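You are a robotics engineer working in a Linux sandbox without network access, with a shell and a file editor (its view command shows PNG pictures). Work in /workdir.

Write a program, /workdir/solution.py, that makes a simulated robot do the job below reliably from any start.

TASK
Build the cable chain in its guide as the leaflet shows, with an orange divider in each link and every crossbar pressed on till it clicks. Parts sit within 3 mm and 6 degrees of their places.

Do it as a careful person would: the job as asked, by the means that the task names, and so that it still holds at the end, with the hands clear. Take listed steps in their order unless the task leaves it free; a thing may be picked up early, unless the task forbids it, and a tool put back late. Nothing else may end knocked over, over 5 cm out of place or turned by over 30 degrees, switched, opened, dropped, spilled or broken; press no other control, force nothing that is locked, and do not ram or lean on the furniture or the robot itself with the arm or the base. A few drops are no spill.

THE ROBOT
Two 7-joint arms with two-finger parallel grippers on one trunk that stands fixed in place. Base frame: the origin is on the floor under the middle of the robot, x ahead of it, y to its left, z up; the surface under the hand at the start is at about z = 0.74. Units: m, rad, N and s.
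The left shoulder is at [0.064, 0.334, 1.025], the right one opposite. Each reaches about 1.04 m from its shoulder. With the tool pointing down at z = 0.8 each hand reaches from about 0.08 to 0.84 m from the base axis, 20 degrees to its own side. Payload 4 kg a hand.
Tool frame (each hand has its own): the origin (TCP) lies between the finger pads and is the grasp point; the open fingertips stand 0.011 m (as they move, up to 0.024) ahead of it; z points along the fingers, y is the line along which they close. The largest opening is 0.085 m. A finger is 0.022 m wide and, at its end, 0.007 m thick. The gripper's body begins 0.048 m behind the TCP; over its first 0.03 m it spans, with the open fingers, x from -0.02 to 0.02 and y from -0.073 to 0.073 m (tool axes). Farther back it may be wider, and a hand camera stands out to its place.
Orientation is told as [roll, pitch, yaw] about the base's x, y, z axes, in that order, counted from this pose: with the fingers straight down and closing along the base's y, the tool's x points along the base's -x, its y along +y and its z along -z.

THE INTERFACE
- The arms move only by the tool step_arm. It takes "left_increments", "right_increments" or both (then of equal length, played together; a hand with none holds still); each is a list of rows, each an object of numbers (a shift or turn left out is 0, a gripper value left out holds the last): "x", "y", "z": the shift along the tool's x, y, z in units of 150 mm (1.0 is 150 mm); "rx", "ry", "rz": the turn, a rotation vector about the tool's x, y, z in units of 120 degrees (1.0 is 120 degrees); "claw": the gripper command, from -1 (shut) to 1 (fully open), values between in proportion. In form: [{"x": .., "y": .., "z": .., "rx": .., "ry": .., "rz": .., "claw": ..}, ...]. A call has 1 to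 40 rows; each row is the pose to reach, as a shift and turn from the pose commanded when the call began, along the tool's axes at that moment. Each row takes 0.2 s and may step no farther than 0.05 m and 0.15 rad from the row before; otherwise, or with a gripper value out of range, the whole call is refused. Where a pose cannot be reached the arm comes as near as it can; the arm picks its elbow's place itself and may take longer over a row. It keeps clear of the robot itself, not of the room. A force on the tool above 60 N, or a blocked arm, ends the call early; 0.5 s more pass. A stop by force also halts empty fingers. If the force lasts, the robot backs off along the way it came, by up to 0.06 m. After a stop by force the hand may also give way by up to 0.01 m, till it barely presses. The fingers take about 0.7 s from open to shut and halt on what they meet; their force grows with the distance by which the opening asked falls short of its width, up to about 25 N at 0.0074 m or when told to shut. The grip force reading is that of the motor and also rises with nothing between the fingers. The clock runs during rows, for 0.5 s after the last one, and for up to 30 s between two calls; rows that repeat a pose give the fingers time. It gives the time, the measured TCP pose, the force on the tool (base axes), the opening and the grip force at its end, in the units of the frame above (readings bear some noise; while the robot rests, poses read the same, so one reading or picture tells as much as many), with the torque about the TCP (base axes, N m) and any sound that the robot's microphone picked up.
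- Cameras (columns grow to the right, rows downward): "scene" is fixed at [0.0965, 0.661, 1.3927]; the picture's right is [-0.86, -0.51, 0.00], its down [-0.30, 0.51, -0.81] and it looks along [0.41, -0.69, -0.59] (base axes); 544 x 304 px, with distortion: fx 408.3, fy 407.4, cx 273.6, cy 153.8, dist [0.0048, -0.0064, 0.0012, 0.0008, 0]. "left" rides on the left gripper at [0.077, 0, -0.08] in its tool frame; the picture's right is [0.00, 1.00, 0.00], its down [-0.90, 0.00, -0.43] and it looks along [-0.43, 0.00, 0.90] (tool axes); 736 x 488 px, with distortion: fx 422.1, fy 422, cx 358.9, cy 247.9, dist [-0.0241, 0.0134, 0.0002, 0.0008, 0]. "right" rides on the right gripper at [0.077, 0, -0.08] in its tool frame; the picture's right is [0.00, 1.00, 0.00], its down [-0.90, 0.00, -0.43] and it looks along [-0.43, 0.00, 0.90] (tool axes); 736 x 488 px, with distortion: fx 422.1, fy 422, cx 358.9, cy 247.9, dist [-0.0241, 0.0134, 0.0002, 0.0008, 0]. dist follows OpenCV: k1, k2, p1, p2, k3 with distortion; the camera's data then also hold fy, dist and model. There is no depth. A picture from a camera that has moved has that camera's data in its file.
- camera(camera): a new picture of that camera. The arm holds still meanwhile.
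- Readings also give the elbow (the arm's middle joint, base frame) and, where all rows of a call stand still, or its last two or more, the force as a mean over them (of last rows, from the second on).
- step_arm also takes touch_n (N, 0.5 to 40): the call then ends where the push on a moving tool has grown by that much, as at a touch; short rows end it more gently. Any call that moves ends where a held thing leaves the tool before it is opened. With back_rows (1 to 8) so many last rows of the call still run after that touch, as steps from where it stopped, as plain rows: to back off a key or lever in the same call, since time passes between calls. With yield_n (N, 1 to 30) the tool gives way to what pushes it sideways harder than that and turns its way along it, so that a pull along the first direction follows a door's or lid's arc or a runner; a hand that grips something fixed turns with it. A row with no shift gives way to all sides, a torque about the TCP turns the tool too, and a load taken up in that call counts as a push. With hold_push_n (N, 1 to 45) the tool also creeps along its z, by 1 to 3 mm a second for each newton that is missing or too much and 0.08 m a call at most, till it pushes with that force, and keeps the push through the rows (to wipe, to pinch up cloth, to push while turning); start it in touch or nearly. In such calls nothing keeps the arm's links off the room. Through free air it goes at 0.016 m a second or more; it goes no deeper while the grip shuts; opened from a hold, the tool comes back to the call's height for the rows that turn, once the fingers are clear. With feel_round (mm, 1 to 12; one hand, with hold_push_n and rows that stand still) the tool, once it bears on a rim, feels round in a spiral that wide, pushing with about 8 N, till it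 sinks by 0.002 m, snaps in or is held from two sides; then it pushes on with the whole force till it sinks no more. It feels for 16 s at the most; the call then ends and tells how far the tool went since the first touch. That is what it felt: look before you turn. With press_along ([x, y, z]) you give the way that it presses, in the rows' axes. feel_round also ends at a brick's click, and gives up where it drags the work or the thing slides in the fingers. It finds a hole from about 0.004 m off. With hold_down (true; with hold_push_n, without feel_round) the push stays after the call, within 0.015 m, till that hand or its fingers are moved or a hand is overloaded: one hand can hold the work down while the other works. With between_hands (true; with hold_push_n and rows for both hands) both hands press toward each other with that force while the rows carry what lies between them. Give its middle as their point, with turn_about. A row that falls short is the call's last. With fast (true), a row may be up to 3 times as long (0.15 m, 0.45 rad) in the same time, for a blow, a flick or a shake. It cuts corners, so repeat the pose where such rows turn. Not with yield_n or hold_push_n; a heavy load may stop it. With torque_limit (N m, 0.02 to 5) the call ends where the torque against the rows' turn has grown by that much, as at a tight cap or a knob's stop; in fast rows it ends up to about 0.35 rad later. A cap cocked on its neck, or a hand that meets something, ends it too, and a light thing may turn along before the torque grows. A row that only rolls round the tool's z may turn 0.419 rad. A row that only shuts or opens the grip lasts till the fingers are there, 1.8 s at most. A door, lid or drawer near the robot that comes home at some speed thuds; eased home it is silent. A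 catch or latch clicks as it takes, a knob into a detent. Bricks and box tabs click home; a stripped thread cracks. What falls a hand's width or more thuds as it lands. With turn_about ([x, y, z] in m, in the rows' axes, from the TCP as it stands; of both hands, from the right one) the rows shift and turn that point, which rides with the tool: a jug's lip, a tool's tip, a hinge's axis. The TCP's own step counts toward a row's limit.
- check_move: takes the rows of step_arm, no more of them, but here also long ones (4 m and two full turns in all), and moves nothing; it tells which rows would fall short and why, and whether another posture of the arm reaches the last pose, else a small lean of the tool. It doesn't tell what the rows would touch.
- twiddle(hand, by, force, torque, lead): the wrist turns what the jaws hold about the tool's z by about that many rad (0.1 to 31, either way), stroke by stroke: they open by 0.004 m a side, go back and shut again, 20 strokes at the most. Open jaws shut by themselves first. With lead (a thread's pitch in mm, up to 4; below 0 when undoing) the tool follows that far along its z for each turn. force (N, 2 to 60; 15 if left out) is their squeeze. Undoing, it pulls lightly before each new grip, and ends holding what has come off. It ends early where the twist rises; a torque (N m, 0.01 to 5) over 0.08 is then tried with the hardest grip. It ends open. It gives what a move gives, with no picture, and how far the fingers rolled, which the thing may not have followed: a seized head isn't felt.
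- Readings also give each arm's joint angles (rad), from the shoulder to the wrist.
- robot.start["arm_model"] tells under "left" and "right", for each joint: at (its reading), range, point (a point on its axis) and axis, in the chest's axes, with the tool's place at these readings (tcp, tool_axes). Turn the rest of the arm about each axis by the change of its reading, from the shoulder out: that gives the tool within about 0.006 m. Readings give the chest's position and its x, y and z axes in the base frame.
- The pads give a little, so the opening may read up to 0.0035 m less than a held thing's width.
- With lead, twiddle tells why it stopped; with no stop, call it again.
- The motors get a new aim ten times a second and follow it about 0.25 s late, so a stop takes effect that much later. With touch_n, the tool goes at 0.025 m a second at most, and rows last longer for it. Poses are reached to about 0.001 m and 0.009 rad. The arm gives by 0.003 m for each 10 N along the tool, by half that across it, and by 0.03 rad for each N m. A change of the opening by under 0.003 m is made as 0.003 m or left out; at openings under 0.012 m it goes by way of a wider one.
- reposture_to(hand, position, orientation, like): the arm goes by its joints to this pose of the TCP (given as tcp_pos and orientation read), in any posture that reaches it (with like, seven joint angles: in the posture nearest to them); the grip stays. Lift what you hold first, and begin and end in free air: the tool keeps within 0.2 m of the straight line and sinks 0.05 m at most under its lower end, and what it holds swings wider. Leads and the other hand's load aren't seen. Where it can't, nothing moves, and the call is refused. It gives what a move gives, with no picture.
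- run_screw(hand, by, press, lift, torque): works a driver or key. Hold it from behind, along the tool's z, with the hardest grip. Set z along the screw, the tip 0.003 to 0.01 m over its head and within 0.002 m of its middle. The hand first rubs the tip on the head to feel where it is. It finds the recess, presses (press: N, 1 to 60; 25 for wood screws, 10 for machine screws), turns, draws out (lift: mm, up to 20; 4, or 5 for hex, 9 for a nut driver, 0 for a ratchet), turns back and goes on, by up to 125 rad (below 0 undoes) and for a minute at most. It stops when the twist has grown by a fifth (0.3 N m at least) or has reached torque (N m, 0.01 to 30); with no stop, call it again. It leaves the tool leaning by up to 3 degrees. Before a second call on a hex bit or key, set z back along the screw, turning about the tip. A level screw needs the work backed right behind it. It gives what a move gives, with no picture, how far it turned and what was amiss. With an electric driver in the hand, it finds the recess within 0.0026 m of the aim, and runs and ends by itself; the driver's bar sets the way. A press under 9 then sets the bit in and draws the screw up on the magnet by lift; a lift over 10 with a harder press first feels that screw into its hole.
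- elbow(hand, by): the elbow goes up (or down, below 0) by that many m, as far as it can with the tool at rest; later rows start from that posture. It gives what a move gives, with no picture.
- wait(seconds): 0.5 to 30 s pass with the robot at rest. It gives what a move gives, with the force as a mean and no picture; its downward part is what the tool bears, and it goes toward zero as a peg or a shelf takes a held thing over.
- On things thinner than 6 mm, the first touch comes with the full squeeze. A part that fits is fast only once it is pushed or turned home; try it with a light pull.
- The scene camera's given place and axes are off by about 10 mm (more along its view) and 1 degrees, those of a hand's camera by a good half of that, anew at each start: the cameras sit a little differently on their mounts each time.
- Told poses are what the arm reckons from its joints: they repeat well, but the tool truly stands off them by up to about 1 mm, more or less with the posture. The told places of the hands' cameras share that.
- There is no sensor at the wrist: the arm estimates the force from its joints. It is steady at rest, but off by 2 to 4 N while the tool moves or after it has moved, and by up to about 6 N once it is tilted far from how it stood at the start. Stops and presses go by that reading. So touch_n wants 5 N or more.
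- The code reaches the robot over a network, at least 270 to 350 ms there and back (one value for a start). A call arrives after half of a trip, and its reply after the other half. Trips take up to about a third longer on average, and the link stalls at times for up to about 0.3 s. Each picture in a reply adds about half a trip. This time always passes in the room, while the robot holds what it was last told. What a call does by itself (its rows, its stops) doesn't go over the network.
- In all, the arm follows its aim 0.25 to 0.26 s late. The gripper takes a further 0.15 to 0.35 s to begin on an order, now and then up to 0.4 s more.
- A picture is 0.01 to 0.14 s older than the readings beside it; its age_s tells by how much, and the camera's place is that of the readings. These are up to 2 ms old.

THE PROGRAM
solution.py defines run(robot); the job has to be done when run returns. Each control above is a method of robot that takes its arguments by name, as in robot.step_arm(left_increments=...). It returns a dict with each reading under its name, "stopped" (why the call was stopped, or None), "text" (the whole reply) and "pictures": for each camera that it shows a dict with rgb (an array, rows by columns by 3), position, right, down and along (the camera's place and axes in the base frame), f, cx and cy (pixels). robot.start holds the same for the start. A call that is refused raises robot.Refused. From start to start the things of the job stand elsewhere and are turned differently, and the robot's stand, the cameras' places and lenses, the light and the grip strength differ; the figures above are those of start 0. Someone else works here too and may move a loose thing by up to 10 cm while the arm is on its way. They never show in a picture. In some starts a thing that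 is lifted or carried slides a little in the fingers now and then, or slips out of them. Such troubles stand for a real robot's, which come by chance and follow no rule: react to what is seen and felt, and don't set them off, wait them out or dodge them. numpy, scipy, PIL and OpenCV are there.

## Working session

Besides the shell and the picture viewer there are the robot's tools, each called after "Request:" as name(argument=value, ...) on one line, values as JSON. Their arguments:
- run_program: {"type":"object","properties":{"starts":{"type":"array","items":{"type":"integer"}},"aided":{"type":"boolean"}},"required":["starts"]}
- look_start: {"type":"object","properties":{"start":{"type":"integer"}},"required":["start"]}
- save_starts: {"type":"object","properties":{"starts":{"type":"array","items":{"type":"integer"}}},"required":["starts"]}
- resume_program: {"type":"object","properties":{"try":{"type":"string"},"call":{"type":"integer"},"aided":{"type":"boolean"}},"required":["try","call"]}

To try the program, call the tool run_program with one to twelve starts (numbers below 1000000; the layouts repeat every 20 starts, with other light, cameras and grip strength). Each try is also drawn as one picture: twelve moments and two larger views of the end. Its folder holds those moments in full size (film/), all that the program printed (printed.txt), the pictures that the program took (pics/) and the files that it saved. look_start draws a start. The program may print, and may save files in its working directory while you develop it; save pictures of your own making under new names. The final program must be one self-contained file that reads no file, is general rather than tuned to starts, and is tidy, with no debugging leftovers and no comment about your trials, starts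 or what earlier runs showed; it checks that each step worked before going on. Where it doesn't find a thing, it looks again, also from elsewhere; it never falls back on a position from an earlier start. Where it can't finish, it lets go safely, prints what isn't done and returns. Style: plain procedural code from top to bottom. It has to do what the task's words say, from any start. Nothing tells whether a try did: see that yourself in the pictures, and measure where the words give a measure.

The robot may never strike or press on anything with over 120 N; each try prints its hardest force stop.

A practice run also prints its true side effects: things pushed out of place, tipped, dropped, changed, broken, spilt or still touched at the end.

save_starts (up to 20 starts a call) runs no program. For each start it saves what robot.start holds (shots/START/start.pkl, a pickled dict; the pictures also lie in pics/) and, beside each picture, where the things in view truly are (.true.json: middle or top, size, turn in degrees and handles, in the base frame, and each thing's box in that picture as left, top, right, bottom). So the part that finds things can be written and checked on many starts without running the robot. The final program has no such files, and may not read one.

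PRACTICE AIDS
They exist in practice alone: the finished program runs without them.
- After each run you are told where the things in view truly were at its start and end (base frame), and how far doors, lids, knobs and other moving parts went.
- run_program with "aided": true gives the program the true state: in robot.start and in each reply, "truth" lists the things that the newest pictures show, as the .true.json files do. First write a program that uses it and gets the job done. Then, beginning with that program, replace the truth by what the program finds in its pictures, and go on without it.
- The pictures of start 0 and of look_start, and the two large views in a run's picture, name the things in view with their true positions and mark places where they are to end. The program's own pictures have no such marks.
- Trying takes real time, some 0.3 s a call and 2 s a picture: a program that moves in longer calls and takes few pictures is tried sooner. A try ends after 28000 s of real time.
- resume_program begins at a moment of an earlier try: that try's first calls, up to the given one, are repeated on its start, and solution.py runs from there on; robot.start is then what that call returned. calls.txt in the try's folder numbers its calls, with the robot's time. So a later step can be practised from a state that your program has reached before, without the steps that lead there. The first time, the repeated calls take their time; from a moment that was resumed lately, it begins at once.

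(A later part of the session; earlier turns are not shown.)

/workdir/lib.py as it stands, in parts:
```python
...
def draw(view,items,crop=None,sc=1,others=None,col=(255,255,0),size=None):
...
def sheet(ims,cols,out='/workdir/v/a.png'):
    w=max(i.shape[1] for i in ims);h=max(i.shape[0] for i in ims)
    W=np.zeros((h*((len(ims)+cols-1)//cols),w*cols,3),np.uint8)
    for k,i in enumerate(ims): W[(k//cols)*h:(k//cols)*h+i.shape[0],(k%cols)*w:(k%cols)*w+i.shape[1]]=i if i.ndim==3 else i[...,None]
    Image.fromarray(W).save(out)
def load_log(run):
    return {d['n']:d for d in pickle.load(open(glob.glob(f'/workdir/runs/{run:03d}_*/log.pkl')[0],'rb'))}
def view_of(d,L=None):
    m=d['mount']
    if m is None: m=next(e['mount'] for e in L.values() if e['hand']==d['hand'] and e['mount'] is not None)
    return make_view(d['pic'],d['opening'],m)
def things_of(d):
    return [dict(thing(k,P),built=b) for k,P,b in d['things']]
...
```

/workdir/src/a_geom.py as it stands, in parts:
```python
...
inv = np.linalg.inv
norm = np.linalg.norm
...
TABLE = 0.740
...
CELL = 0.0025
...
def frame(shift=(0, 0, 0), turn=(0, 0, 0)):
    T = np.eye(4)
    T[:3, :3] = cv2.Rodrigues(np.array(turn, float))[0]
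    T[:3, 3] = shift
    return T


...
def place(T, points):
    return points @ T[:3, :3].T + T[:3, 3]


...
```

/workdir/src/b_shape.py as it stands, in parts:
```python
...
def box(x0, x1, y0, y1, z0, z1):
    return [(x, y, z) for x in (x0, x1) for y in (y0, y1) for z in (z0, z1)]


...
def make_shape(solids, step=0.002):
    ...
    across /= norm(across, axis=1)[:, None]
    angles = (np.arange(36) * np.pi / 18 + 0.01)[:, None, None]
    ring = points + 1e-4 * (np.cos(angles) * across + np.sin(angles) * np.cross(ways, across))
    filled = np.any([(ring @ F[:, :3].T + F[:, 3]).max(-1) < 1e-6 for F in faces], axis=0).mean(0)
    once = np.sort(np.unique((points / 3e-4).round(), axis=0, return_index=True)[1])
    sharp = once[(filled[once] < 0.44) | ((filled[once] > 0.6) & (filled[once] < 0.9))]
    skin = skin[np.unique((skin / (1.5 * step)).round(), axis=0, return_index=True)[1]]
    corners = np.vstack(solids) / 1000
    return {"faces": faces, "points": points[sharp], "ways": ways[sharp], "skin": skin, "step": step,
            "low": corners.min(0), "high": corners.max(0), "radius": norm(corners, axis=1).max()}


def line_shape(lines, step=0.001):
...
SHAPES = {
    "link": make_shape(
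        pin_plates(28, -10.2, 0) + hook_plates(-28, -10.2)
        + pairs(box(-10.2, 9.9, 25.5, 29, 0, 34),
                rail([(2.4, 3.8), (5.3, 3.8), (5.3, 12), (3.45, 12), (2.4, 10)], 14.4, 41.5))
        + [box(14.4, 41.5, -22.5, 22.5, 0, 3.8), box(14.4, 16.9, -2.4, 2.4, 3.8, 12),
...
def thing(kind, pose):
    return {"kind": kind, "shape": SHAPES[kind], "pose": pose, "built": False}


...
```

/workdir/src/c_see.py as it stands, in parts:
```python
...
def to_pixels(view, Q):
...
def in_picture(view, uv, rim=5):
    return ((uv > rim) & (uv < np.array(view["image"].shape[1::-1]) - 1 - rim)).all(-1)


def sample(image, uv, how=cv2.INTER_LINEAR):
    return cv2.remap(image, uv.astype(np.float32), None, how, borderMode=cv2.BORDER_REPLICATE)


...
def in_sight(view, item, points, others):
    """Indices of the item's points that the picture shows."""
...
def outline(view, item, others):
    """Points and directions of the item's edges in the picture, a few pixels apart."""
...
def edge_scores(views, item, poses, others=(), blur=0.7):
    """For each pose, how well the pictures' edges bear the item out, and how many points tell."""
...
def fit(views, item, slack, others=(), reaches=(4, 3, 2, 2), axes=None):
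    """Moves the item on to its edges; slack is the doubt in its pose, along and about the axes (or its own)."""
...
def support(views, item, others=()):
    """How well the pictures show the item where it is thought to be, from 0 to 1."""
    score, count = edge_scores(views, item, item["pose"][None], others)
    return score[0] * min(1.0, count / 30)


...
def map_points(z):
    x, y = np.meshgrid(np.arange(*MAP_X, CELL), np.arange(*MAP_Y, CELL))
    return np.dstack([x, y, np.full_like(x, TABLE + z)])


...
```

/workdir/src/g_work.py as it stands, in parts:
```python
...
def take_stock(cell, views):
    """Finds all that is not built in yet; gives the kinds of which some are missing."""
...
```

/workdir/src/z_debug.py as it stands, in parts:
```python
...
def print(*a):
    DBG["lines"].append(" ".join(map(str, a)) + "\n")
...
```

```bash
cd /workdir; cat t4.py; cat mkexp.py
```

```text
from lib import *
W=pickle.load(open('worlds.pkl','rb'))
for s in (list(map(int,sys.argv[1:])) or STARTS):
    cell=new_cell(pickle.load(open(f'shots/{s%20}/start.pkl','rb')))
    cell['things']=[thing(k,P) for k,P in W[s][0]]; cell['edge'],cell['wall']=W[s][1]
    rack=cell['things'][2]['pose']; cell['things']+=[thing('divider',rack@frame((0,0.042*k,0.008))) for k in range(-2,3)]
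    out='';t0=time.time()
    for kind,n in [('link',k) for k in range(1,6)]+[('end bracket',1)]+[(a,k) for a in('divider','crossbar') for k in range(1,6)]:
        G=slot_pose(cell['things'][0]['pose'],kind,n); goals=[G]+([G@flat(0,0,0,np.pi)] if kind in('divider','crossbar') else [])
        for tr in range(3):
            parts=sorted([t for t in cell['things'] if t['kind']==kind and not t['built']],key=lambda t:-t['pose'][1,3])
            p=plan_step(cell,parts,goals)
            if not p: out+=f' {kind[0]}{n}:NONE{[t["pose"][:2,3].round(2).tolist() for t in parts]}'; break
            g=p['grasp']['pose']; lean=np.degrees(np.arcsin(-g[2,0]*-1))
            out+=f' {kind[0]}{n}:{p["hand"][0].upper()}{lean:.0f}'+('' if p['building'] else '(stage)')
            p['part']['pose']=p['goal']; p['part']['built']=p['building']
            if p['building']: break
    print(s,round(time.time()-t0),out,flush=True)
"""mkexp.py RUN PICTURE_NO body.py : builds solution.py with the logged state as literals"""
from lib import *
run,n,body=int(sys.argv[1]),int(sys.argv[2]),sys.argv[3]
L=load_log(run); d=L[n]
folder=glob.glob(f'/workdir/runs/{run:03d}_*')[0]
call=[l for l in open(folder+'/calls.txt') if 'camera' in l][n-1].split()[0]
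start=int(folder.split('start')[1])
st=pickle.load(open(f'shots/{start%20}/start.pkl','rb'))
mounts={e['hand']:e['mount'].tolist() for e in L.values() if e['mount'] is not None}
src=''.join(open(f).read() for f in sorted(glob.glob('/workdir/src/[a-z]*.py')))
src+=f'''
def restore(robot):
    cell=new_cell({ {k:st[k] for k in ('arm_model','chest axes','chest position')} !r})
    cell.update(robot=robot,reply=robot.start,held=None)
    cell['aim']={{h:measured(cell,h) for h in HANDS}}
    cell['mounts']={{h:np.array(m) for h,m in {mounts!r}.items()}}
    cell['things']=[dict(thing(k,np.array(P)),built=b) for k,P,b in {[(k,P.tolist(),b) for k,P,b in d['things']]!r}]
    return cell
NOTES={[(x[0],x[1],*[np.array(y).tolist() for y in x[2:]]) for x in d['notes']]!r}
'''+open(body).read()
open('solution.py','w').write(src); print('resume',folder.split('/')[-1],'call',int(call)-1)
```

```bash
cd /workdir; sed -n 45,62p runs/015_start1013/full.txt | cut -c1-200; echo; for s in 1000 1002 1004 1007 1009 1010 1011 1013; do echo -n "$s: "; awk '/^==/{k=$3; inst=0} /seat/{inst=1; printf " |%s", substr(k,1,1)} /feel 8/{if(inst) printf " %.0f", $4}' runs/015_start$s/full.txt; echo; done
sed -i 's#def load_log(run):#def load_log(run,start=""):#; s#runs/{run:03d}_\*/log.pkl#runs/{run:03d}_*{start}/log.pkl#' lib.py
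cat > /tmp/a.py <<'E'
import sys; sys.path.insert(0,'/workdir')
from lib import *
L=load_log(15,1013)
ims=[]
for n in (13,26):
    d=L[n]; v=view_of(d); its=[thing(x[1],x[2]) for x in d['notes'] if x[0]=='held']+[things_of(d)[0]]
    ims.append(draw(v,its,(200,120,560,420),2))
sheet(ims,2)
E
python /tmp/a.py
```

```text
  #39 held [ 0.31  0.1   0.47  0.12 -0.19  0.06] 0.6 0.058
   seat [0.15 0.06 1.09 0.   0.   0.  ]
   feel 8 short 11.2 off [ 0.29 -0.03] F [-1.0, 1.0, 0.8] stop 
   feel 8 short 11.6 off [0.59 0.07] F [1.4, 1.0, 0.3] stop 
   feel 8 short 1.6 off [-0.01  0.07] F [-0.7, -0.9, 2.7]  
== t456 link at [0.52 0.11] left lean -0 building True
  #40 spot True [-2.26  4.68  3.97] 0.59
   feel 8 short 0.2 off [ 0.18 -0.39] F [0.4, 1.0, 0.8]  
  #41 held [ 0.14  0.02  0.06 -0.13  0.04  0.15] 0.59 0.058
   seat [-0.24  0.42  0.96  0.    0.    0.  ]
   feel 8 short 1.7 off [ 0.44 -0.48] F [-1.2, -1.1, 3.0]  
== t493 link at [ 0.42 -0.01] left lean -0 building True
  #42 spot True [-0.7  -0.12  0.04] 0.62
   feel 8 short 0.4 off [ 0.18 -0.3 ] F [1.6, 0.3, 0.8]  
  #43 held [ 0.16  0.12 -0.06  0.2   0.15  0.05] 0.6 0.058
   seat [-0.01  0.51  0.94  0.    0.    0.  ]
   feel 8 short 1.7 off [0.13 0.07] F [-0.1, -2.2, 1.8]  
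== t529 link at [ 0.43 -0.12] right lean -0 building True

1000:  |l 2 |l 1 |l 1 |l 2 |l 2 |e 1 |d -0 |d 1 |d 2 |d 0 |d -1 |c 3 |c 3 |c 3 |c 3 |c 4
1002:  |l 1 |l 35 1 |l 35 1 |l 36 2 |l 2 |e 35 12 11 10 3 |d 2 |d 6 1 |d 1 |d 1 |d 1 |c 4 |c 3 |c 3 |c 3
1004:  |l 1 |l 1 |l 34 34 2 |l 36 34 2 |l 2 |e 1 |d 1 |d 2 |d 2 |d 5 -0 |d 2 |c 5 |c 2 |c 3 |c 3
1007:  |l 1 |l 2 |l 2 |l 2 |l 36 2 |e 34 1 |d 1 |d 6 1 |d 2 |d 2 |d 2 |c 3 |c 3 |c 4 |c 1 |c 2
1009:  |l 1 |l 36 2 |l 2 |l 2 |l 2 |e 1 |d 7 2 |d 6 1 |d 1 |d 2 |d 2 |c 3 |c 3 |c 3 |c 2 |c 3
1010:  |l 1 |l 1 |l 2 |l 2 |l 2 |e 1 |d 6 1 |d 7 2 |d 2 |d 2 |d 2 |c 3 |c 3 |c 3 |c 3 |c 2
1011:  |l 2 |l 2 |l 2 |l 2 |l 2 |e 35 35 2 |d 6 4 6 6 6 -0 |d 2 |d 2 |d 2 |d 2 |c 2 |c 3 |c 3 |c 5 |c 3
1013:  |l 12 12 12 12 12 12 12 12 12 12 12 11 5 |l 12 12 12 13 12 12 12 12 12 12 13 12 2 |l 11 12 2 |l 2 |l 2 |l 2 |l 2 |e 1 |d 2 |d 6 2 |d 2 |d 6 2
```

View /workdir/v/a.png

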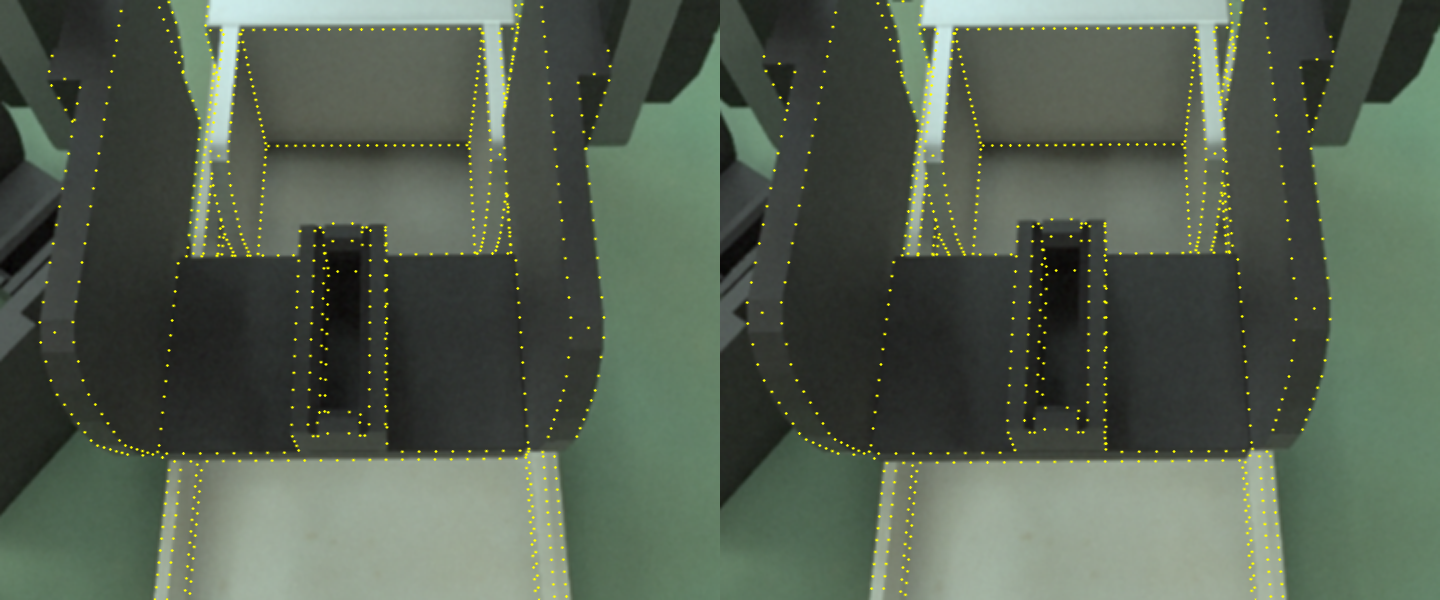

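```bash
cd /workdir; for s in 46 52 55 51; do echo "-- $s"; grep -h "SURVEY\|DROP" runs/014_start$s/full.txt | cut -c1-100 | tr '\n' ';'; echo; done
cat > /tmp/a.py <<'E'
import sys; sys.path.insert(0,'/workdir')
from lib import *
# colour statistics per kind over several starts
for st in (1000,1002,1004,1007,1009,1010,1011,1013):
    L=load_log(15,st); T=things_of(L[12]); out={}
    for n in range(1,12):
        v=view_of(L[n],L)
        for it in T:
            sk=it['shape']['skin'][::3]; p=sk[in_sight(v,it,sk,T)]
            if len(p): out.setdefault(it['kind'],[]).append(sample(v['colour'],to_pixels(v,place(inv(v['camera'])@it['pose'],p))[None])[0])
    s=f'{st}: '
    for k in ('link','end bracket','crossbar','divider','guide'):
        C=np.vstack(out[k])+0.01; q=lambda a:'/'.join(f'{x:.2f}' for x in np.percentile(a,[20,50,85]))
        s+=f'{k[:2]} g{q(C[:,1])} r{q(C[:,0]/C[:,1])} b{q(C[:,2]/C[:,1])} | ' if st in(1000,1007,1011) or 1 else ''
    if st in (1000,1004,1007,1011): print(s.replace('| ','\n      '))
L=load_log(14,52); print([t for t in L[132]['truth'] if 'divider'==t['name']][:2])
E
python /tmp/a.py
```

```text
-- 46
SURVEY ends at 11;link 1: TEST DROP at row 4/30 [0.49 0.28];SURVEY ends at 23;link 1: TEST DROP at row 22/29 [0.46 0.09];SURVEY ends at 35;SURVEY ends at 48;SURVEY ends at 61;link 1: TEST DROP at row 3/12 [0.4  0.14];SURVEY ends at 73;SURVEY ends at 86;link 1: TEST DROP at row 3/7 [0.5 0.1];SURVEY ends at 98;SURVEY ends at 111;
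-- 52
SURVEY ends at 11;link 1: TEST DROP at row 2/14 [0.45 0.25];SURVEY ends at 23;link 1: TEST DROP at row 10/14 [0.54 0.12];SURVEY ends at 35;link 2: TEST DROP at row 7/18 [0.46 0.1 ];SURVEY ends at 49;link 3: TEST DROP at row 2/16 [0.45 0.02];SURVEY ends at 63;link 3: TEST DROP at row 4/15 [0.46 0.04];SURVEY ends at 75;link 5: TEST DROP at row 7/16 [ 0.48 -0.12];SURVEY ends at 91;end bracket 1: TEST DROP at row 7/16 [0.51 0.01];SURVEY ends at 105;end bracket 1: TEST DROP at row 0/13 [0.44 0.14];SURVEY ends at 117;divider 1: TEST DROP at row 1/13 [ 0.49 -0.19];divider 1: TEST DROP at row 2/13 [ 0.5  -0.14];SURVEY ends at 132;divider 1: TEST DROP at row 6/13 [0.5  0.01];divider 1: TEST DROP at row 8/15 [0.51 0.01];divider 1: TEST DROP at row 10/14 [0.54 0.08];SURVEY ends at 146;crossbar 1: TEST DROP at row 8/23 [ 0.51 -0.11];crossbar 1: TEST DROP at row 11/44 [ 0.51 -0.24];SURVEY ends at 159;crossbar 1: TEST DROP at row 14/16 [0.6  0.08];crossbar 1: TEST DROP at row 19/20 [0.6  0.08];crossbar 1: TEST DROP at row 0/19 [ 0.71 -0.35];SURVEY ends at 173;
-- 55
SURVEY ends at 11;link 1: TEST DROP at row 9/14 [0.51 0.12];SURVEY ends at 23;link 2: TEST DROP at row 15/16 [0.6  0.06];SURVEY ends at 37;link 2: TEST DROP at row 0/2 [0.6  0.06];SURVEY ends at 49;SURVEY ends at 62;link 3: TEST DROP at row 12/16 [0.54 0.01];SURVEY ends at 76;link 5: TEST DROP at row 14/15 [ 0.6  -0.11];SURVEY ends at 92;link 5: TEST DROP at row 0/3 [ 0.57 -0.1 ];SURVEY ends at 104;
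-- 51
SURVEY ends at 11;link 1: TEST DROP at row 15/22 [0.52 0.25];SURVEY ends at 23;link 2: TEST DROP at row 34/35 [0.55 0.01];SURVEY ends at 37;link 2: TEST DROP at row 8/17 [0.44 0.03];SURVEY ends at 49;SURVEY ends at 61;SURVEY ends at 73;SURVEY ends at 85;SURVEY ends at 97;SURVEY ends at 109;SURVEY ends at 121;
1000: li g0.25/0.35/0.59 r1.10/1.20/1.28 b1.05/1.14/1.25 
      en g0.53/0.86/1.41 r1.02/1.13/1.25 b1.03/1.11/1.22 
      cr g0.99/1.23/1.51 r1.15/1.20/1.22 b1.22/1.29/1.33 
      di g0.54/0.68/0.95 r1.98/2.27/2.63 b0.38/0.51/0.70 
      gu g1.13/1.44/1.79 r1.24/1.26/1.29 b1.14/1.16/1.18 
      
1004: li g0.29/0.40/0.59 r1.11/1.21/1.29 b1.06/1.15/1.24 
      en g0.62/0.74/1.11 r1.10/1.13/1.26 b1.02/1.07/1.19 
      cr g0.99/1.22/1.42 r1.18/1.22/1.24 b1.24/1.29/1.31 
      di g0.64/0.74/0.91 r2.04/2.21/2.43 b0.44/0.56/0.69 
      gu g1.19/1.43/1.56 r1.27/1.29/1.32 b1.14/1.15/1.16 
      
1007: li g0.30/0.42/0.62 r1.09/1.18/1.26 b1.04/1.13/1.22 
      en g0.69/0.79/1.13 r1.08/1.16/1.24 b1.02/1.11/1.19 
      cr g0.98/1.23/1.40 r1.14/1.20/1.25 b1.17/1.24/1.31 
      di g0.59/0.73/0.92 r1.86/2.07/2.39 b0.45/0.58/0.69 
      gu g1.15/1.30/1.57 r1.22/1.26/1.28 b1.13/1.17/1.20 
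      
1011: li g0.24/0.34/0.59 r1.12/1.21/1.30 b1.04/1.12/1.24 
      en g0.58/0.72/1.19 r1.00/1.19/1.26 b1.02/1.17/1.22 
      cr g0.89/1.19/1.44 r1.17/1.22/1.25 b1.23/1.30/1.33 
      di g0.53/0.64/0.85 r2.08/2.30/2.62 b0.39/0.53/0.68 
      gu g1.19/1.47/1.76 r1.27/1.28/1.31 b1.14/1.16/1.17 
      
[{'name': 'divider', 'centre': [0.454, -0.28, 0.763], 'size': [0.02, 0.004, 0.029], 'yaw': -90.0, 'tilt': 0, 'foot_top_z': [0.748, 0.777]}, {'name': 'divider', 'centre': [0.545, -0.197, 0.742], 'size': [0.02, 0.004, 0.029], 'yaw': 63.0, 'tilt': 90, 'foot_top_z': [0.74, 0.744]}]
```

```bash
cd /workdir; cat > /tmp/a.py <<'E'
import sys,re; sys.path.insert(0,'/workdir')
from lib import *
N={'chain link':'link','end bracket':'end bracket','crossbar':'crossbar','divider':'divider'}
for st in (46,52,55,51):
    L=load_log(14,st); ends=[int(x) for x in re.findall(r'SURVEY ends at (\d+)',open(f'runs/014_start{st}/full.txt').read())]
    prev=None
    for e in ends:
        T={}
        for n in range(e-10,e+1):
            for t in L[n]['truth']:
                if t['name'] in N and (t['tilt']>3 or t['foot_top_z'][0]>0.7415 and t['name']in('chain link','end bracket') and abs(abs(t['yaw'])-90)>3): T[(N[t['name']][:2],*t['centre'])]=t['tilt']
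        if T!=prev: print(st,e,T)
        prev=T
E
python /tmp/a.py
```

```text
46 11 {}
46 35 {('li', 0.466, 0.131, 0.763): 13}
46 48 {('li', 0.533, 0.027, 0.766): 9}
46 61 {('li', 0.533, 0.026, 0.766): 9}
46 111 {('li', 0.533, 0.025, 0.766): 9}
52 11 {}
52 132 {('di', 0.545, -0.197, 0.742): 90, ('di', 0.479, -0.244, 0.742): 90}
52 146 {('di', 0.545, -0.197, 0.742): 90, ('di', 0.479, -0.244, 0.742): 90, ('di', 0.53, 0.01, 0.742): 90, ('di', 0.529, -0.07, 0.742): 90}
52 159 {('di', 0.545, -0.197, 0.742): 90, ('di', 0.479, -0.244, 0.742): 90, ('di', 0.53, 0.01, 0.742): 90, ('di', 0.529, -0.07, 0.742): 90, ('cr', 0.535, -0.212, 0.749): 90, ('cr', 0.551, -0.163, 0.749): 176}
52 173 {('di', 0.545, -0.197, 0.742): 90, ('di', 0.479, -0.244, 0.742): 90, ('di', 0.53, 0.01, 0.742): 90, ('di', 0.529, -0.07, 0.742): 90, ('cr', 0.535, -0.212, 0.749): 90, ('cr', 0.545, 0.065, 0.749): 90, ('cr', 0.551, -0.163, 0.749): 176}
55 11 {}
55 49 {('li', 0.525, 0.072, 0.769): 90}
55 62 {}
51 11 {}
51 37 {('li', 0.49, 0.012, 0.772): 41}
51 49 {('li', 0.482, 0.001, 0.769): 90}
51 61 {('li', 0.483, 0.001, 0.769): 90}
51 73 {('li', 0.482, 0.001, 0.769): 90}
51 85 {('li', 0.482, 0.002, 0.769): 90}
51 97 {('li', 0.483, 0.002, 0.769): 90}
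51 109 {('li', 0.483, 0.003, 0.769): 90}
51 121 {('li', 0.484, 0.003, 0.769): 90}
```

```bash
cd /workdir; python - <<'E'
s=open('src/b_shape.py').read()
s=s.replace('''    return {"faces": faces, "points": points[sharp], "ways": ways[sharp], "skin": skin, "step": step,
            "low": corners.min(0), "high": corners.max(0), "radius": norm(corners, axis=1).max()}''','''    return {"faces": faces, "points": points[sharp], "ways": ways[sharp], "skin": skin, "step": step,
            "solids": [np.array(solid) / 1000 for solid in solids], "hull": corners[ConvexHull(corners).vertices],
            "middle": skin.mean(0), "low": corners.min(0), "high": corners.max(0),
            "radius": norm(corners, axis=1).max()}''')
open('src/b_shape.py','w').write(s)
E
cat > src/c_stray.py <<'E'


# ---------------------------------------------------------------- finding parts that lie anyhow

def has_colour(colour, kind):
    red, green, blue = np.moveaxis(colour + 0.01, -1, 0)
    grey = (red + blue > 2.17 * green) & (red < 1.45 * green)
    return {"link": grey & (green < 0.7), "end bracket": grey & (green > 0.4), "divider": red > 2.3 * blue,
            "crossbar": grey & (green > 0.6) & (blue > 0.99 * red)}[kind]


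def with_evidence(view, kind, known):
    """The view with, per pixel, 1 where only a missing part of the kind fits, -1 where none can be, else 0."""
    evidence = np.where(has_colour(view["colour"], kind), 1.0, -1.0).astype(np.float32)
    covered = np.zeros((2, *evidence.shape), np.uint8)
    for item in known:
        alike = item["kind"] in (kind, "leaflet") or kind == "end bracket" or (kind, item["kind"]) == (
            "link", "end bracket")
        for solid in item["shape"]["solids"]:
            corners = place(inv(view["camera"]) @ item["pose"], solid)
            if corners[:, 2].min() > 0.01:
                cv2.fillConvexPoly(covered[int(alike)], cv2.convexHull(to_pixels(view, corners).astype(np.int32)), 1)
    evidence[covered[0] > 0] = evidence[covered[0] > 0].clip(-0.2)
    evidence[cv2.dilate(covered[1], np.ones((5, 5))) > 0] = 0
    return dict(view, evidence=cv2.GaussianBlur(evidence, (0, 0), 1.5))


def votes(views, points):
    """The mean evidence for a table of points, over the pictures that show them."""
    total, count = 0, 0.7
    for view in views:
        uv = to_pixels(view, place(inv(view["camera"]), points))
        shown = in_picture(view, uv) * sample(view["clear"], uv)
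        total, count = total + shown * sample(view["evidence"], uv), count + shown
    return total / count


def likely_spots(views, kind, cell, count):
    """The places on the table where most of the kind's colour is not accounted for."""
    mass = np.max([votes(views, map_points(z)) for z in (0.003, 0.012, 0.024, 0.04)], axis=0)
    spots = map_points(0)
    mass = (mass - 0.15).clip(0) * (spots[..., 0] > cell["edge"] + 0.005) * (spots[..., 1] > cell["wall"] + 0.005)
    mass = cv2.GaussianBlur(mass, (0, 0), 0.4 * SHAPES[kind]["radius"] / CELL)
    peaks = np.argwhere((mass == cv2.dilate(mass, np.ones((21, 21)))) & (mass > 0.02))
    peaks = peaks[np.argsort(-mass[tuple(peaks.T)])[:count]]
    return [(spots[i, j], mass[i, j]) for i, j in peaks]


def jiggled(shape, poses, shift, turn, random):
    """The poses moved at random about the shape's middle; none sinks into the table."""
    moved = poses.copy()
    moved[:, :3, :3] = Rotation.from_rotvec(random.normal(0, turn, (len(poses), 3))).as_matrix() @ poses[:, :3, :3]
    moved[:, :3, 3] += (poses - moved)[:, :3, :3] @ shape["middle"] + random.normal(0, shift, (len(poses), 3))
    moved[:, 2, 3] = np.maximum(moved[:, 2, 3], TABLE - (moved[:, 2, :3] @ shape["hull"].T).min(1))
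    return moved


def distinct(shape, poses, count, by):
    """The first so many poses whose corners lie farther apart than given."""
    corners = np.array(box(*np.c_[shape["low"], shape["high"]].ravel()))
    chosen = []
    for pose in poses:
        if len(chosen) < count and all(norm(place(pose, corners) - place(T, corners), axis=1).max() > by for T in chosen):
            chosen.append(pose)
    return chosen


def pose_anyhow(views, kind, spot, known):
    """The part of a kind near a spot, however it lies, and how well the pictures bear that out."""
    shape, random = SHAPES[kind], np.random.default_rng(0)
    skin = shape["skin"][random.permutation(len(shape["skin"]))[:120]]
    tree = cKDTree(np.vstack([place(item["pose"], item["shape"]["skin"]) for item in known]))

    def merit(poses):
        points = skin @ np.swapaxes(poses[:, :3, :3], 1, 2) + poses[:, None, :3, 3]
        return votes(views, points).mean(1) - 3 * (points[..., 2].mean(1) - TABLE)

    poses = np.tile(frame(spot - shape["middle"]), (1500, 1, 1))
    poses = jiggled(shape, poses, 0.2 * shape["radius"], 3, random)
    merits = merit(poses)
    for size in np.geomspace(1, 0.1, 40):
        trials = jiggled(shape, poses, 0.006 * size, 0.25 * size, random)
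        tried = merit(trials)
        poses[tried > merits], merits = trials[tried > merits], np.maximum(tried, merits)
    rated = []
    for pose in distinct(shape, poses[np.argsort(-merits)], 24, 0.2 * shape["radius"]):
        item = thing(kind, pose)
        for size, blur in ((1, 2.5), (0.5, 1.5)):
            trials = jiggled(shape, np.tile(item["pose"], (600, 1, 1)), 0.002 * size, 0.07 * size, random)
            item["pose"] = trials[edge_scores(views, item, trials, known, blur)[0].argmax()]
        fit(views, item, [0.004] * 3 + [0.1] * 3, known, reaches=(3, 2, 2))
        rated.append((support(views, item, known), merit(item["pose"][None])[0], item))
    return sorted(rated, key=lambda r: -r[0] - 0.3 * r[1])
E
cat > t6.py <<'E'
from lib import *
import re
N={'chain link':'link','end bracket':'end bracket','crossbar':'crossbar','divider':'divider'}
CASES=[(14,46,35),(14,46,48),(14,52,132),(14,52,173),(14,55,49),(14,51,37),(14,51,49)]
def case(run,st,e):
    L=load_log(run,st); views=[view_of(L[n],L) for n in range(e-10,e+1)]
    T={}
    for n in range(e-10,e+1):
        for t in L[n]['truth'] or []:
            if t['name'] in N: T[(N[t['name']],*t['centre'])]=t
    cell={'things':things_of(L[e])}
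    earlier=cell['things']
    take_stock(cell,views)
    strays=[k for k,t in T.items() if t['tilt']>3]
    cell['things']=[t for t in cell['things'] if t['built'] or not any(k[0]==t['kind'] and norm(np.array(k[1:3])-t['pose'][:2,3])<0.035 for k in strays)]
    return cell,views,T,strays
if __name__=='__main__':
  ims=[]
  for c in [CASES[int(a)] for a in sys.argv[1:]]:
    cell,views,T,strays=case(*c)
    for kind in sorted({k[0] for k in strays}):
        ev=[with_evidence(v,kind,cell['things']) for v in views]
        spots=likely_spots(ev,kind,cell,6)
        print(c,kind,'true',[(k[1:],T[k]['tilt']) for k in strays if k[0]==kind]); print('  spots',[(*s[:2].round(3).tolist(),round(float(m),2)) for s,m in spots])
        for s,m in spots[:sum(k[0]==kind for k in strays)+1]:
            t0=time.time()
            near=[v for v in ev if in_picture(v,to_pixels(v,place(inv(v['camera']),s)),30)]
            R=pose_anyhow(near,kind,s,cell['things'])
            f=lambda it:(place(it['pose'],(it['shape']['low']+it['shape']['high'])/2).round(3).tolist(),round(np.degrees(np.arccos(it['pose'][2,2]))))
            print('   ',len(near),f'{time.time()-t0:.0f}s',*[f'{a:.2f} {b:.2f} {f(it)}' for a,b,it in R[:3]],flush=True)
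            v=max(near,key=lambda v:len(outline(v,R[0][2],cell['things'])[0]))
            try: ims.append(draw(v,[R[0][2]],20,size=220,others=cell['things']))
            except Exception: pass
  sheet(ims,7,f'/workdir/v/a{sys.argv[1]}.png')
E
(OMP_NUM_THREADS=1 python t6.py 0 1 4 5 6 > /tmp/o1 2>&1 &  OMP_NUM_THREADS=1 python t6.py 2 3 > /tmp/o2 2>&1; wait); cat /tmp/o1 /tmp/o2
```

```text
(14, 46, 35) link true [((0.466, 0.131, 0.763), 13)]
  spots [(0.985, 0.467, 0.41), (0.485, 0.115, 0.3), (0.835, 0.467, 0.23), (0.983, -0.368, 0.18), (0.305, -0.425, 0.11), (1.098, -0.395, 0.07)]
    2 2s 0.06 0.47 ([0.989, 0.479, 0.767], 24) 0.08 0.41 ([0.995, 0.49, 0.767], 22) 0.08 0.39 ([0.993, 0.49, 0.768], 25)
    8 14s 0.53 0.47 ([0.465, 0.13, 0.763], 13) 0.53 0.47 ([0.465, 0.13, 0.763], 14) 0.53 0.47 ([0.465, 0.13, 0.763], 13)
(14, 46, 48) link true [((0.533, 0.027, 0.766), 9)]
  spots [(0.983, 0.467, 0.41), (0.535, 0.047, 0.35), (0.835, 0.467, 0.23), (0.983, -0.368, 0.2), (0.305, -0.425, 0.11), (0.978, -0.505, 0.07)]
    2 2s 0.09 0.40 ([0.993, 0.491, 0.772], 29) 0.04 0.51 ([0.993, 0.483, 0.774], 27) 0.03 0.50 ([0.999, 0.485, 0.776], 30)
    8 16s 0.57 0.50 ([0.532, 0.027, 0.766], 9) 0.56 0.50 ([0.532, 0.027, 0.766], 9) 0.56 0.50 ([0.532, 0.028, 0.767], 9)
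(14, 55, 49) link true [((0.525, 0.072, 0.769), 90)]
  spots [(1.068, -0.41, 0.43), (0.528, 0.065, 0.34), (1.02, 0.467, 0.33), (1.07, -0.21, 0.2), (0.93, -0.208, 0.04), (0.353, -0.315, 0.03)]
    2 2s 0.15 0.45 ([1.083, -0.386, 0.76], 16) 0.11 0.53 ([1.076, -0.436, 0.766], 12) 0.09 0.52 ([1.079, -0.4, 0.761], 4)
    8 16s 0.59 0.44 ([0.525, 0.072, 0.769], 90) 0.48 0.52 ([0.526, 0.073, 0.768], 90) 0.47 0.53 ([0.526, 0.073, 0.768], 90)
(14, 51, 37) link true [((0.49, 0.012, 0.772), 41)]
  spots [(0.988, 0.467, 0.42), (0.503, -0.0, 0.34), (0.795, -0.15, 0.21), (0.825, 0.467, 0.18), (0.998, -0.093, 0.17), (0.303, -0.418, 0.15)]
    2 2s 0.06 0.48 ([0.991, 0.475, 0.77], 24) 0.05 0.51 ([0.989, 0.468, 0.774], 35) 0.08 0.43 ([0.997, 0.487, 0.764], 18)
    8 16s 0.49 0.46 ([0.49, 0.012, 0.772], 41) 0.49 0.46 ([0.49, 0.012, 0.772], 41) 0.48 0.46 ([0.49, 0.011, 0.772], 41)
(14, 51, 49) link true [((0.482, 0.001, 0.769), 90)]
  spots [(0.988, 0.467, 0.42), (0.488, -0.02, 0.27), (0.795, -0.15, 0.21), (1.005, -0.093, 0.19), (0.825, 0.467, 0.18), (0.303, -0.418, 0.16)]
    2 2s 0.05 0.52 ([0.991, 0.474, 0.769], 32) 0.07 0.44 ([0.984, 0.477, 0.768], 29) 0.06 0.46 ([0.989, 0.471, 0.769], 27)
    8 13s 0.57 0.26 ([0.482, 0.001, 0.769], 90) 0.57 0.26 ([0.482, 0.001, 0.769], 90) 0.55 0.27 ([0.482, 0.0, 0.769], 90)
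(14, 52, 132) divider true [((0.545, -0.197, 0.742), 90), ((0.479, -0.244, 0.742), 90)]
  spots [(0.48, -0.245, 0.3), (0.545, -0.198, 0.16)]
    6 5s 0.23 0.39 ([0.486, -0.248, 0.757], 22) 0.24 0.29 ([0.481, -0.238, 0.752], 77) 0.24 0.27 ([0.481, -0.238, 0.751], 81)
    6 6s 0.62 0.17 ([0.545, -0.197, 0.745], 91) 0.42 0.09 ([0.544, -0.199, 0.75], 89) 0.37 0.19 ([0.545, -0.196, 0.748], 97)
(14, 52, 173) crossbar true [((0.535, -0.212, 0.749), 90), ((0.545, 0.065, 0.749), 90), ((0.551, -0.163, 0.749), 176)]
  spots [(0.553, -0.16, 0.36), (1.06, -0.46, 0.36), (0.548, 0.065, 0.15), (0.605, -0.19, 0.1), (0.945, -0.475, 0.07), (0.588, 0.16, 0.04)]
    7 9s 0.57 0.63 ([0.551, -0.163, 0.749], 175) 0.56 0.63 ([0.551, -0.163, 0.75], 175) 0.58 0.55 ([0.551, -0.163, 0.749], 176)
    2 2s 0.10 0.58 ([1.094, -0.476, 0.753], 37) 0.11 0.55 ([1.081, -0.479, 0.761], 27) 0.12 0.48 ([1.083, -0.473, 0.765], 93)
    8 11s 0.52 0.39 ([0.545, 0.066, 0.748], 90) 0.52 0.39 ([0.545, 0.066, 0.749], 91) 0.50 0.42 ([0.545, 0.065, 0.749], 91)
    7 9s 0.28 0.15 ([0.604, -0.19, 0.748], 161) 0.27 0.11 ([0.598, -0.19, 0.752], 157) 0.24 0.10 ([0.597, -0.191, 0.75], 164)
(14, 52, 173) divider true [((0.545, -0.197, 0.742), 90), ((0.479, -0.244, 0.742), 90), ((0.53, 0.01, 0.742), 90), ((0.529, -0.07, 0.742), 90)]
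  spots [(0.48, -0.245, 0.3), (0.53, 0.01, 0.28), (0.53, -0.07, 0.27), (0.548, -0.2, 0.11), (0.478, -0.083, 0.05)]
    6 5s 0.42 0.39 ([0.481, -0.246, 0.754], 83) 0.28 0.51 ([0.485, -0.246, 0.751], 49) 0.34 0.23 ([0.482, -0.238, 0.752], 80)
    8 8s 0.75 0.50 ([0.53, 0.01, 0.742], 91) 0.74 0.50 ([0.53, 0.01, 0.742], 90) 0.75 0.48 ([0.53, 0.01, 0.742], 89)
    8 8s 0.74 0.47 ([0.53, -0.07, 0.742], 89) 0.73 0.48 ([0.53, -0.07, 0.742], 91) 0.72 0.48 ([0.53, -0.07, 0.742], 89)
    6 6s 0.32 0.31 ([0.545, -0.199, 0.75], 80) 0.36 0.15 ([0.545, -0.201, 0.751], 98) 0.34 0.10 ([0.544, -0.202, 0.752], 78)
    8 7s 0.65 0.20 ([0.477, -0.082, 0.754], 179) 0.64 0.20 ([0.477, -0.082, 0.754], 180) 0.64 0.20 ([0.477, -0.082, 0.755], 178)
```

```bash
cd /workdir; grep -h "feel 22\|feel 30\|feel 38" runs/015_start*/full.txt | awk '{printf "%s:%s%s ", $2, $4, ($NF=="snap"?"*":"")}'; echo; grep -h "feel 8.*snap" runs/015*/full.txt | head -3; grep -h -A2 "#.*held" runs/015_start1000/full.txt | tail -12 | cut -c1-150; grep -v "^ " runs/015_start1000/calls.txt | sed -n 30,42p | cut -c1-200
```

```text
22:30.4* 22:29.7* 22:29.8* 22:29.5* 22:30.6* 22:30.4* 22:29.9* 22:30.1* 22:30.1* 22:31.4* 22:31.6 30:31.6 38:30.5* 22:29.8* 22:29.8* 22:29.8* 22:29.5* 22:29.9* 22:29.8* 22:29.9* 22:30.4* 22:29.8* 22:29.9* 22:30.1* 22:29.7* 22:29.6* 22:29.6* 22:29.8* 22:29.8* 22:29.3* 22:29.9* 22:29.7* 22:29.8* 22:31.0* 22:29.6* 
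--
  #39 held [ 0.03 -0.08  0.17 -0.19 -0.06 -0.2 ] 0.64 0.058
   seat [ 0.49  0.99  0.26 -0.    0.    0.  ]
   feel 8 short 3.3 off [ 0.36 -0.12] F [-1.5, -0.7, 6.2]  
--
  #41 held [ 0.19 -0.08  0.29  0.06  0.26  0.07] 0.66 0.058
   seat [ 0.78  0.8   0.68 -0.    0.    0.  ]
   feel 8 short 2.6 off [0.42 0.17] F [-1.1, 0.7, 4.8]  
--
  #43 held [-0.37 -0.05 -0.13 -0.01  0.26  0.01] 0.57 0.058
   seat [ 1.17  0.7   0.53 -0.    0.    0.  ]
   feel 8 short 3.8 off [ 0.14 -0.19] F [-0.8, 2.0, -0.7] stop 
30 72.9 s camera
31 77.6 s step_arm
32 79.9 s step_arm
33 80.3 s camera
34 85.0 s step_arm
35 105.5 s reposture_to
36 110.1 s step_arm
37 111.8 s step_arm
38 112.2 s camera
39 114.0 s step_arm
40 118.2 s step_arm
41 120.2 s step_arm
42 122.5 s step_arm
```

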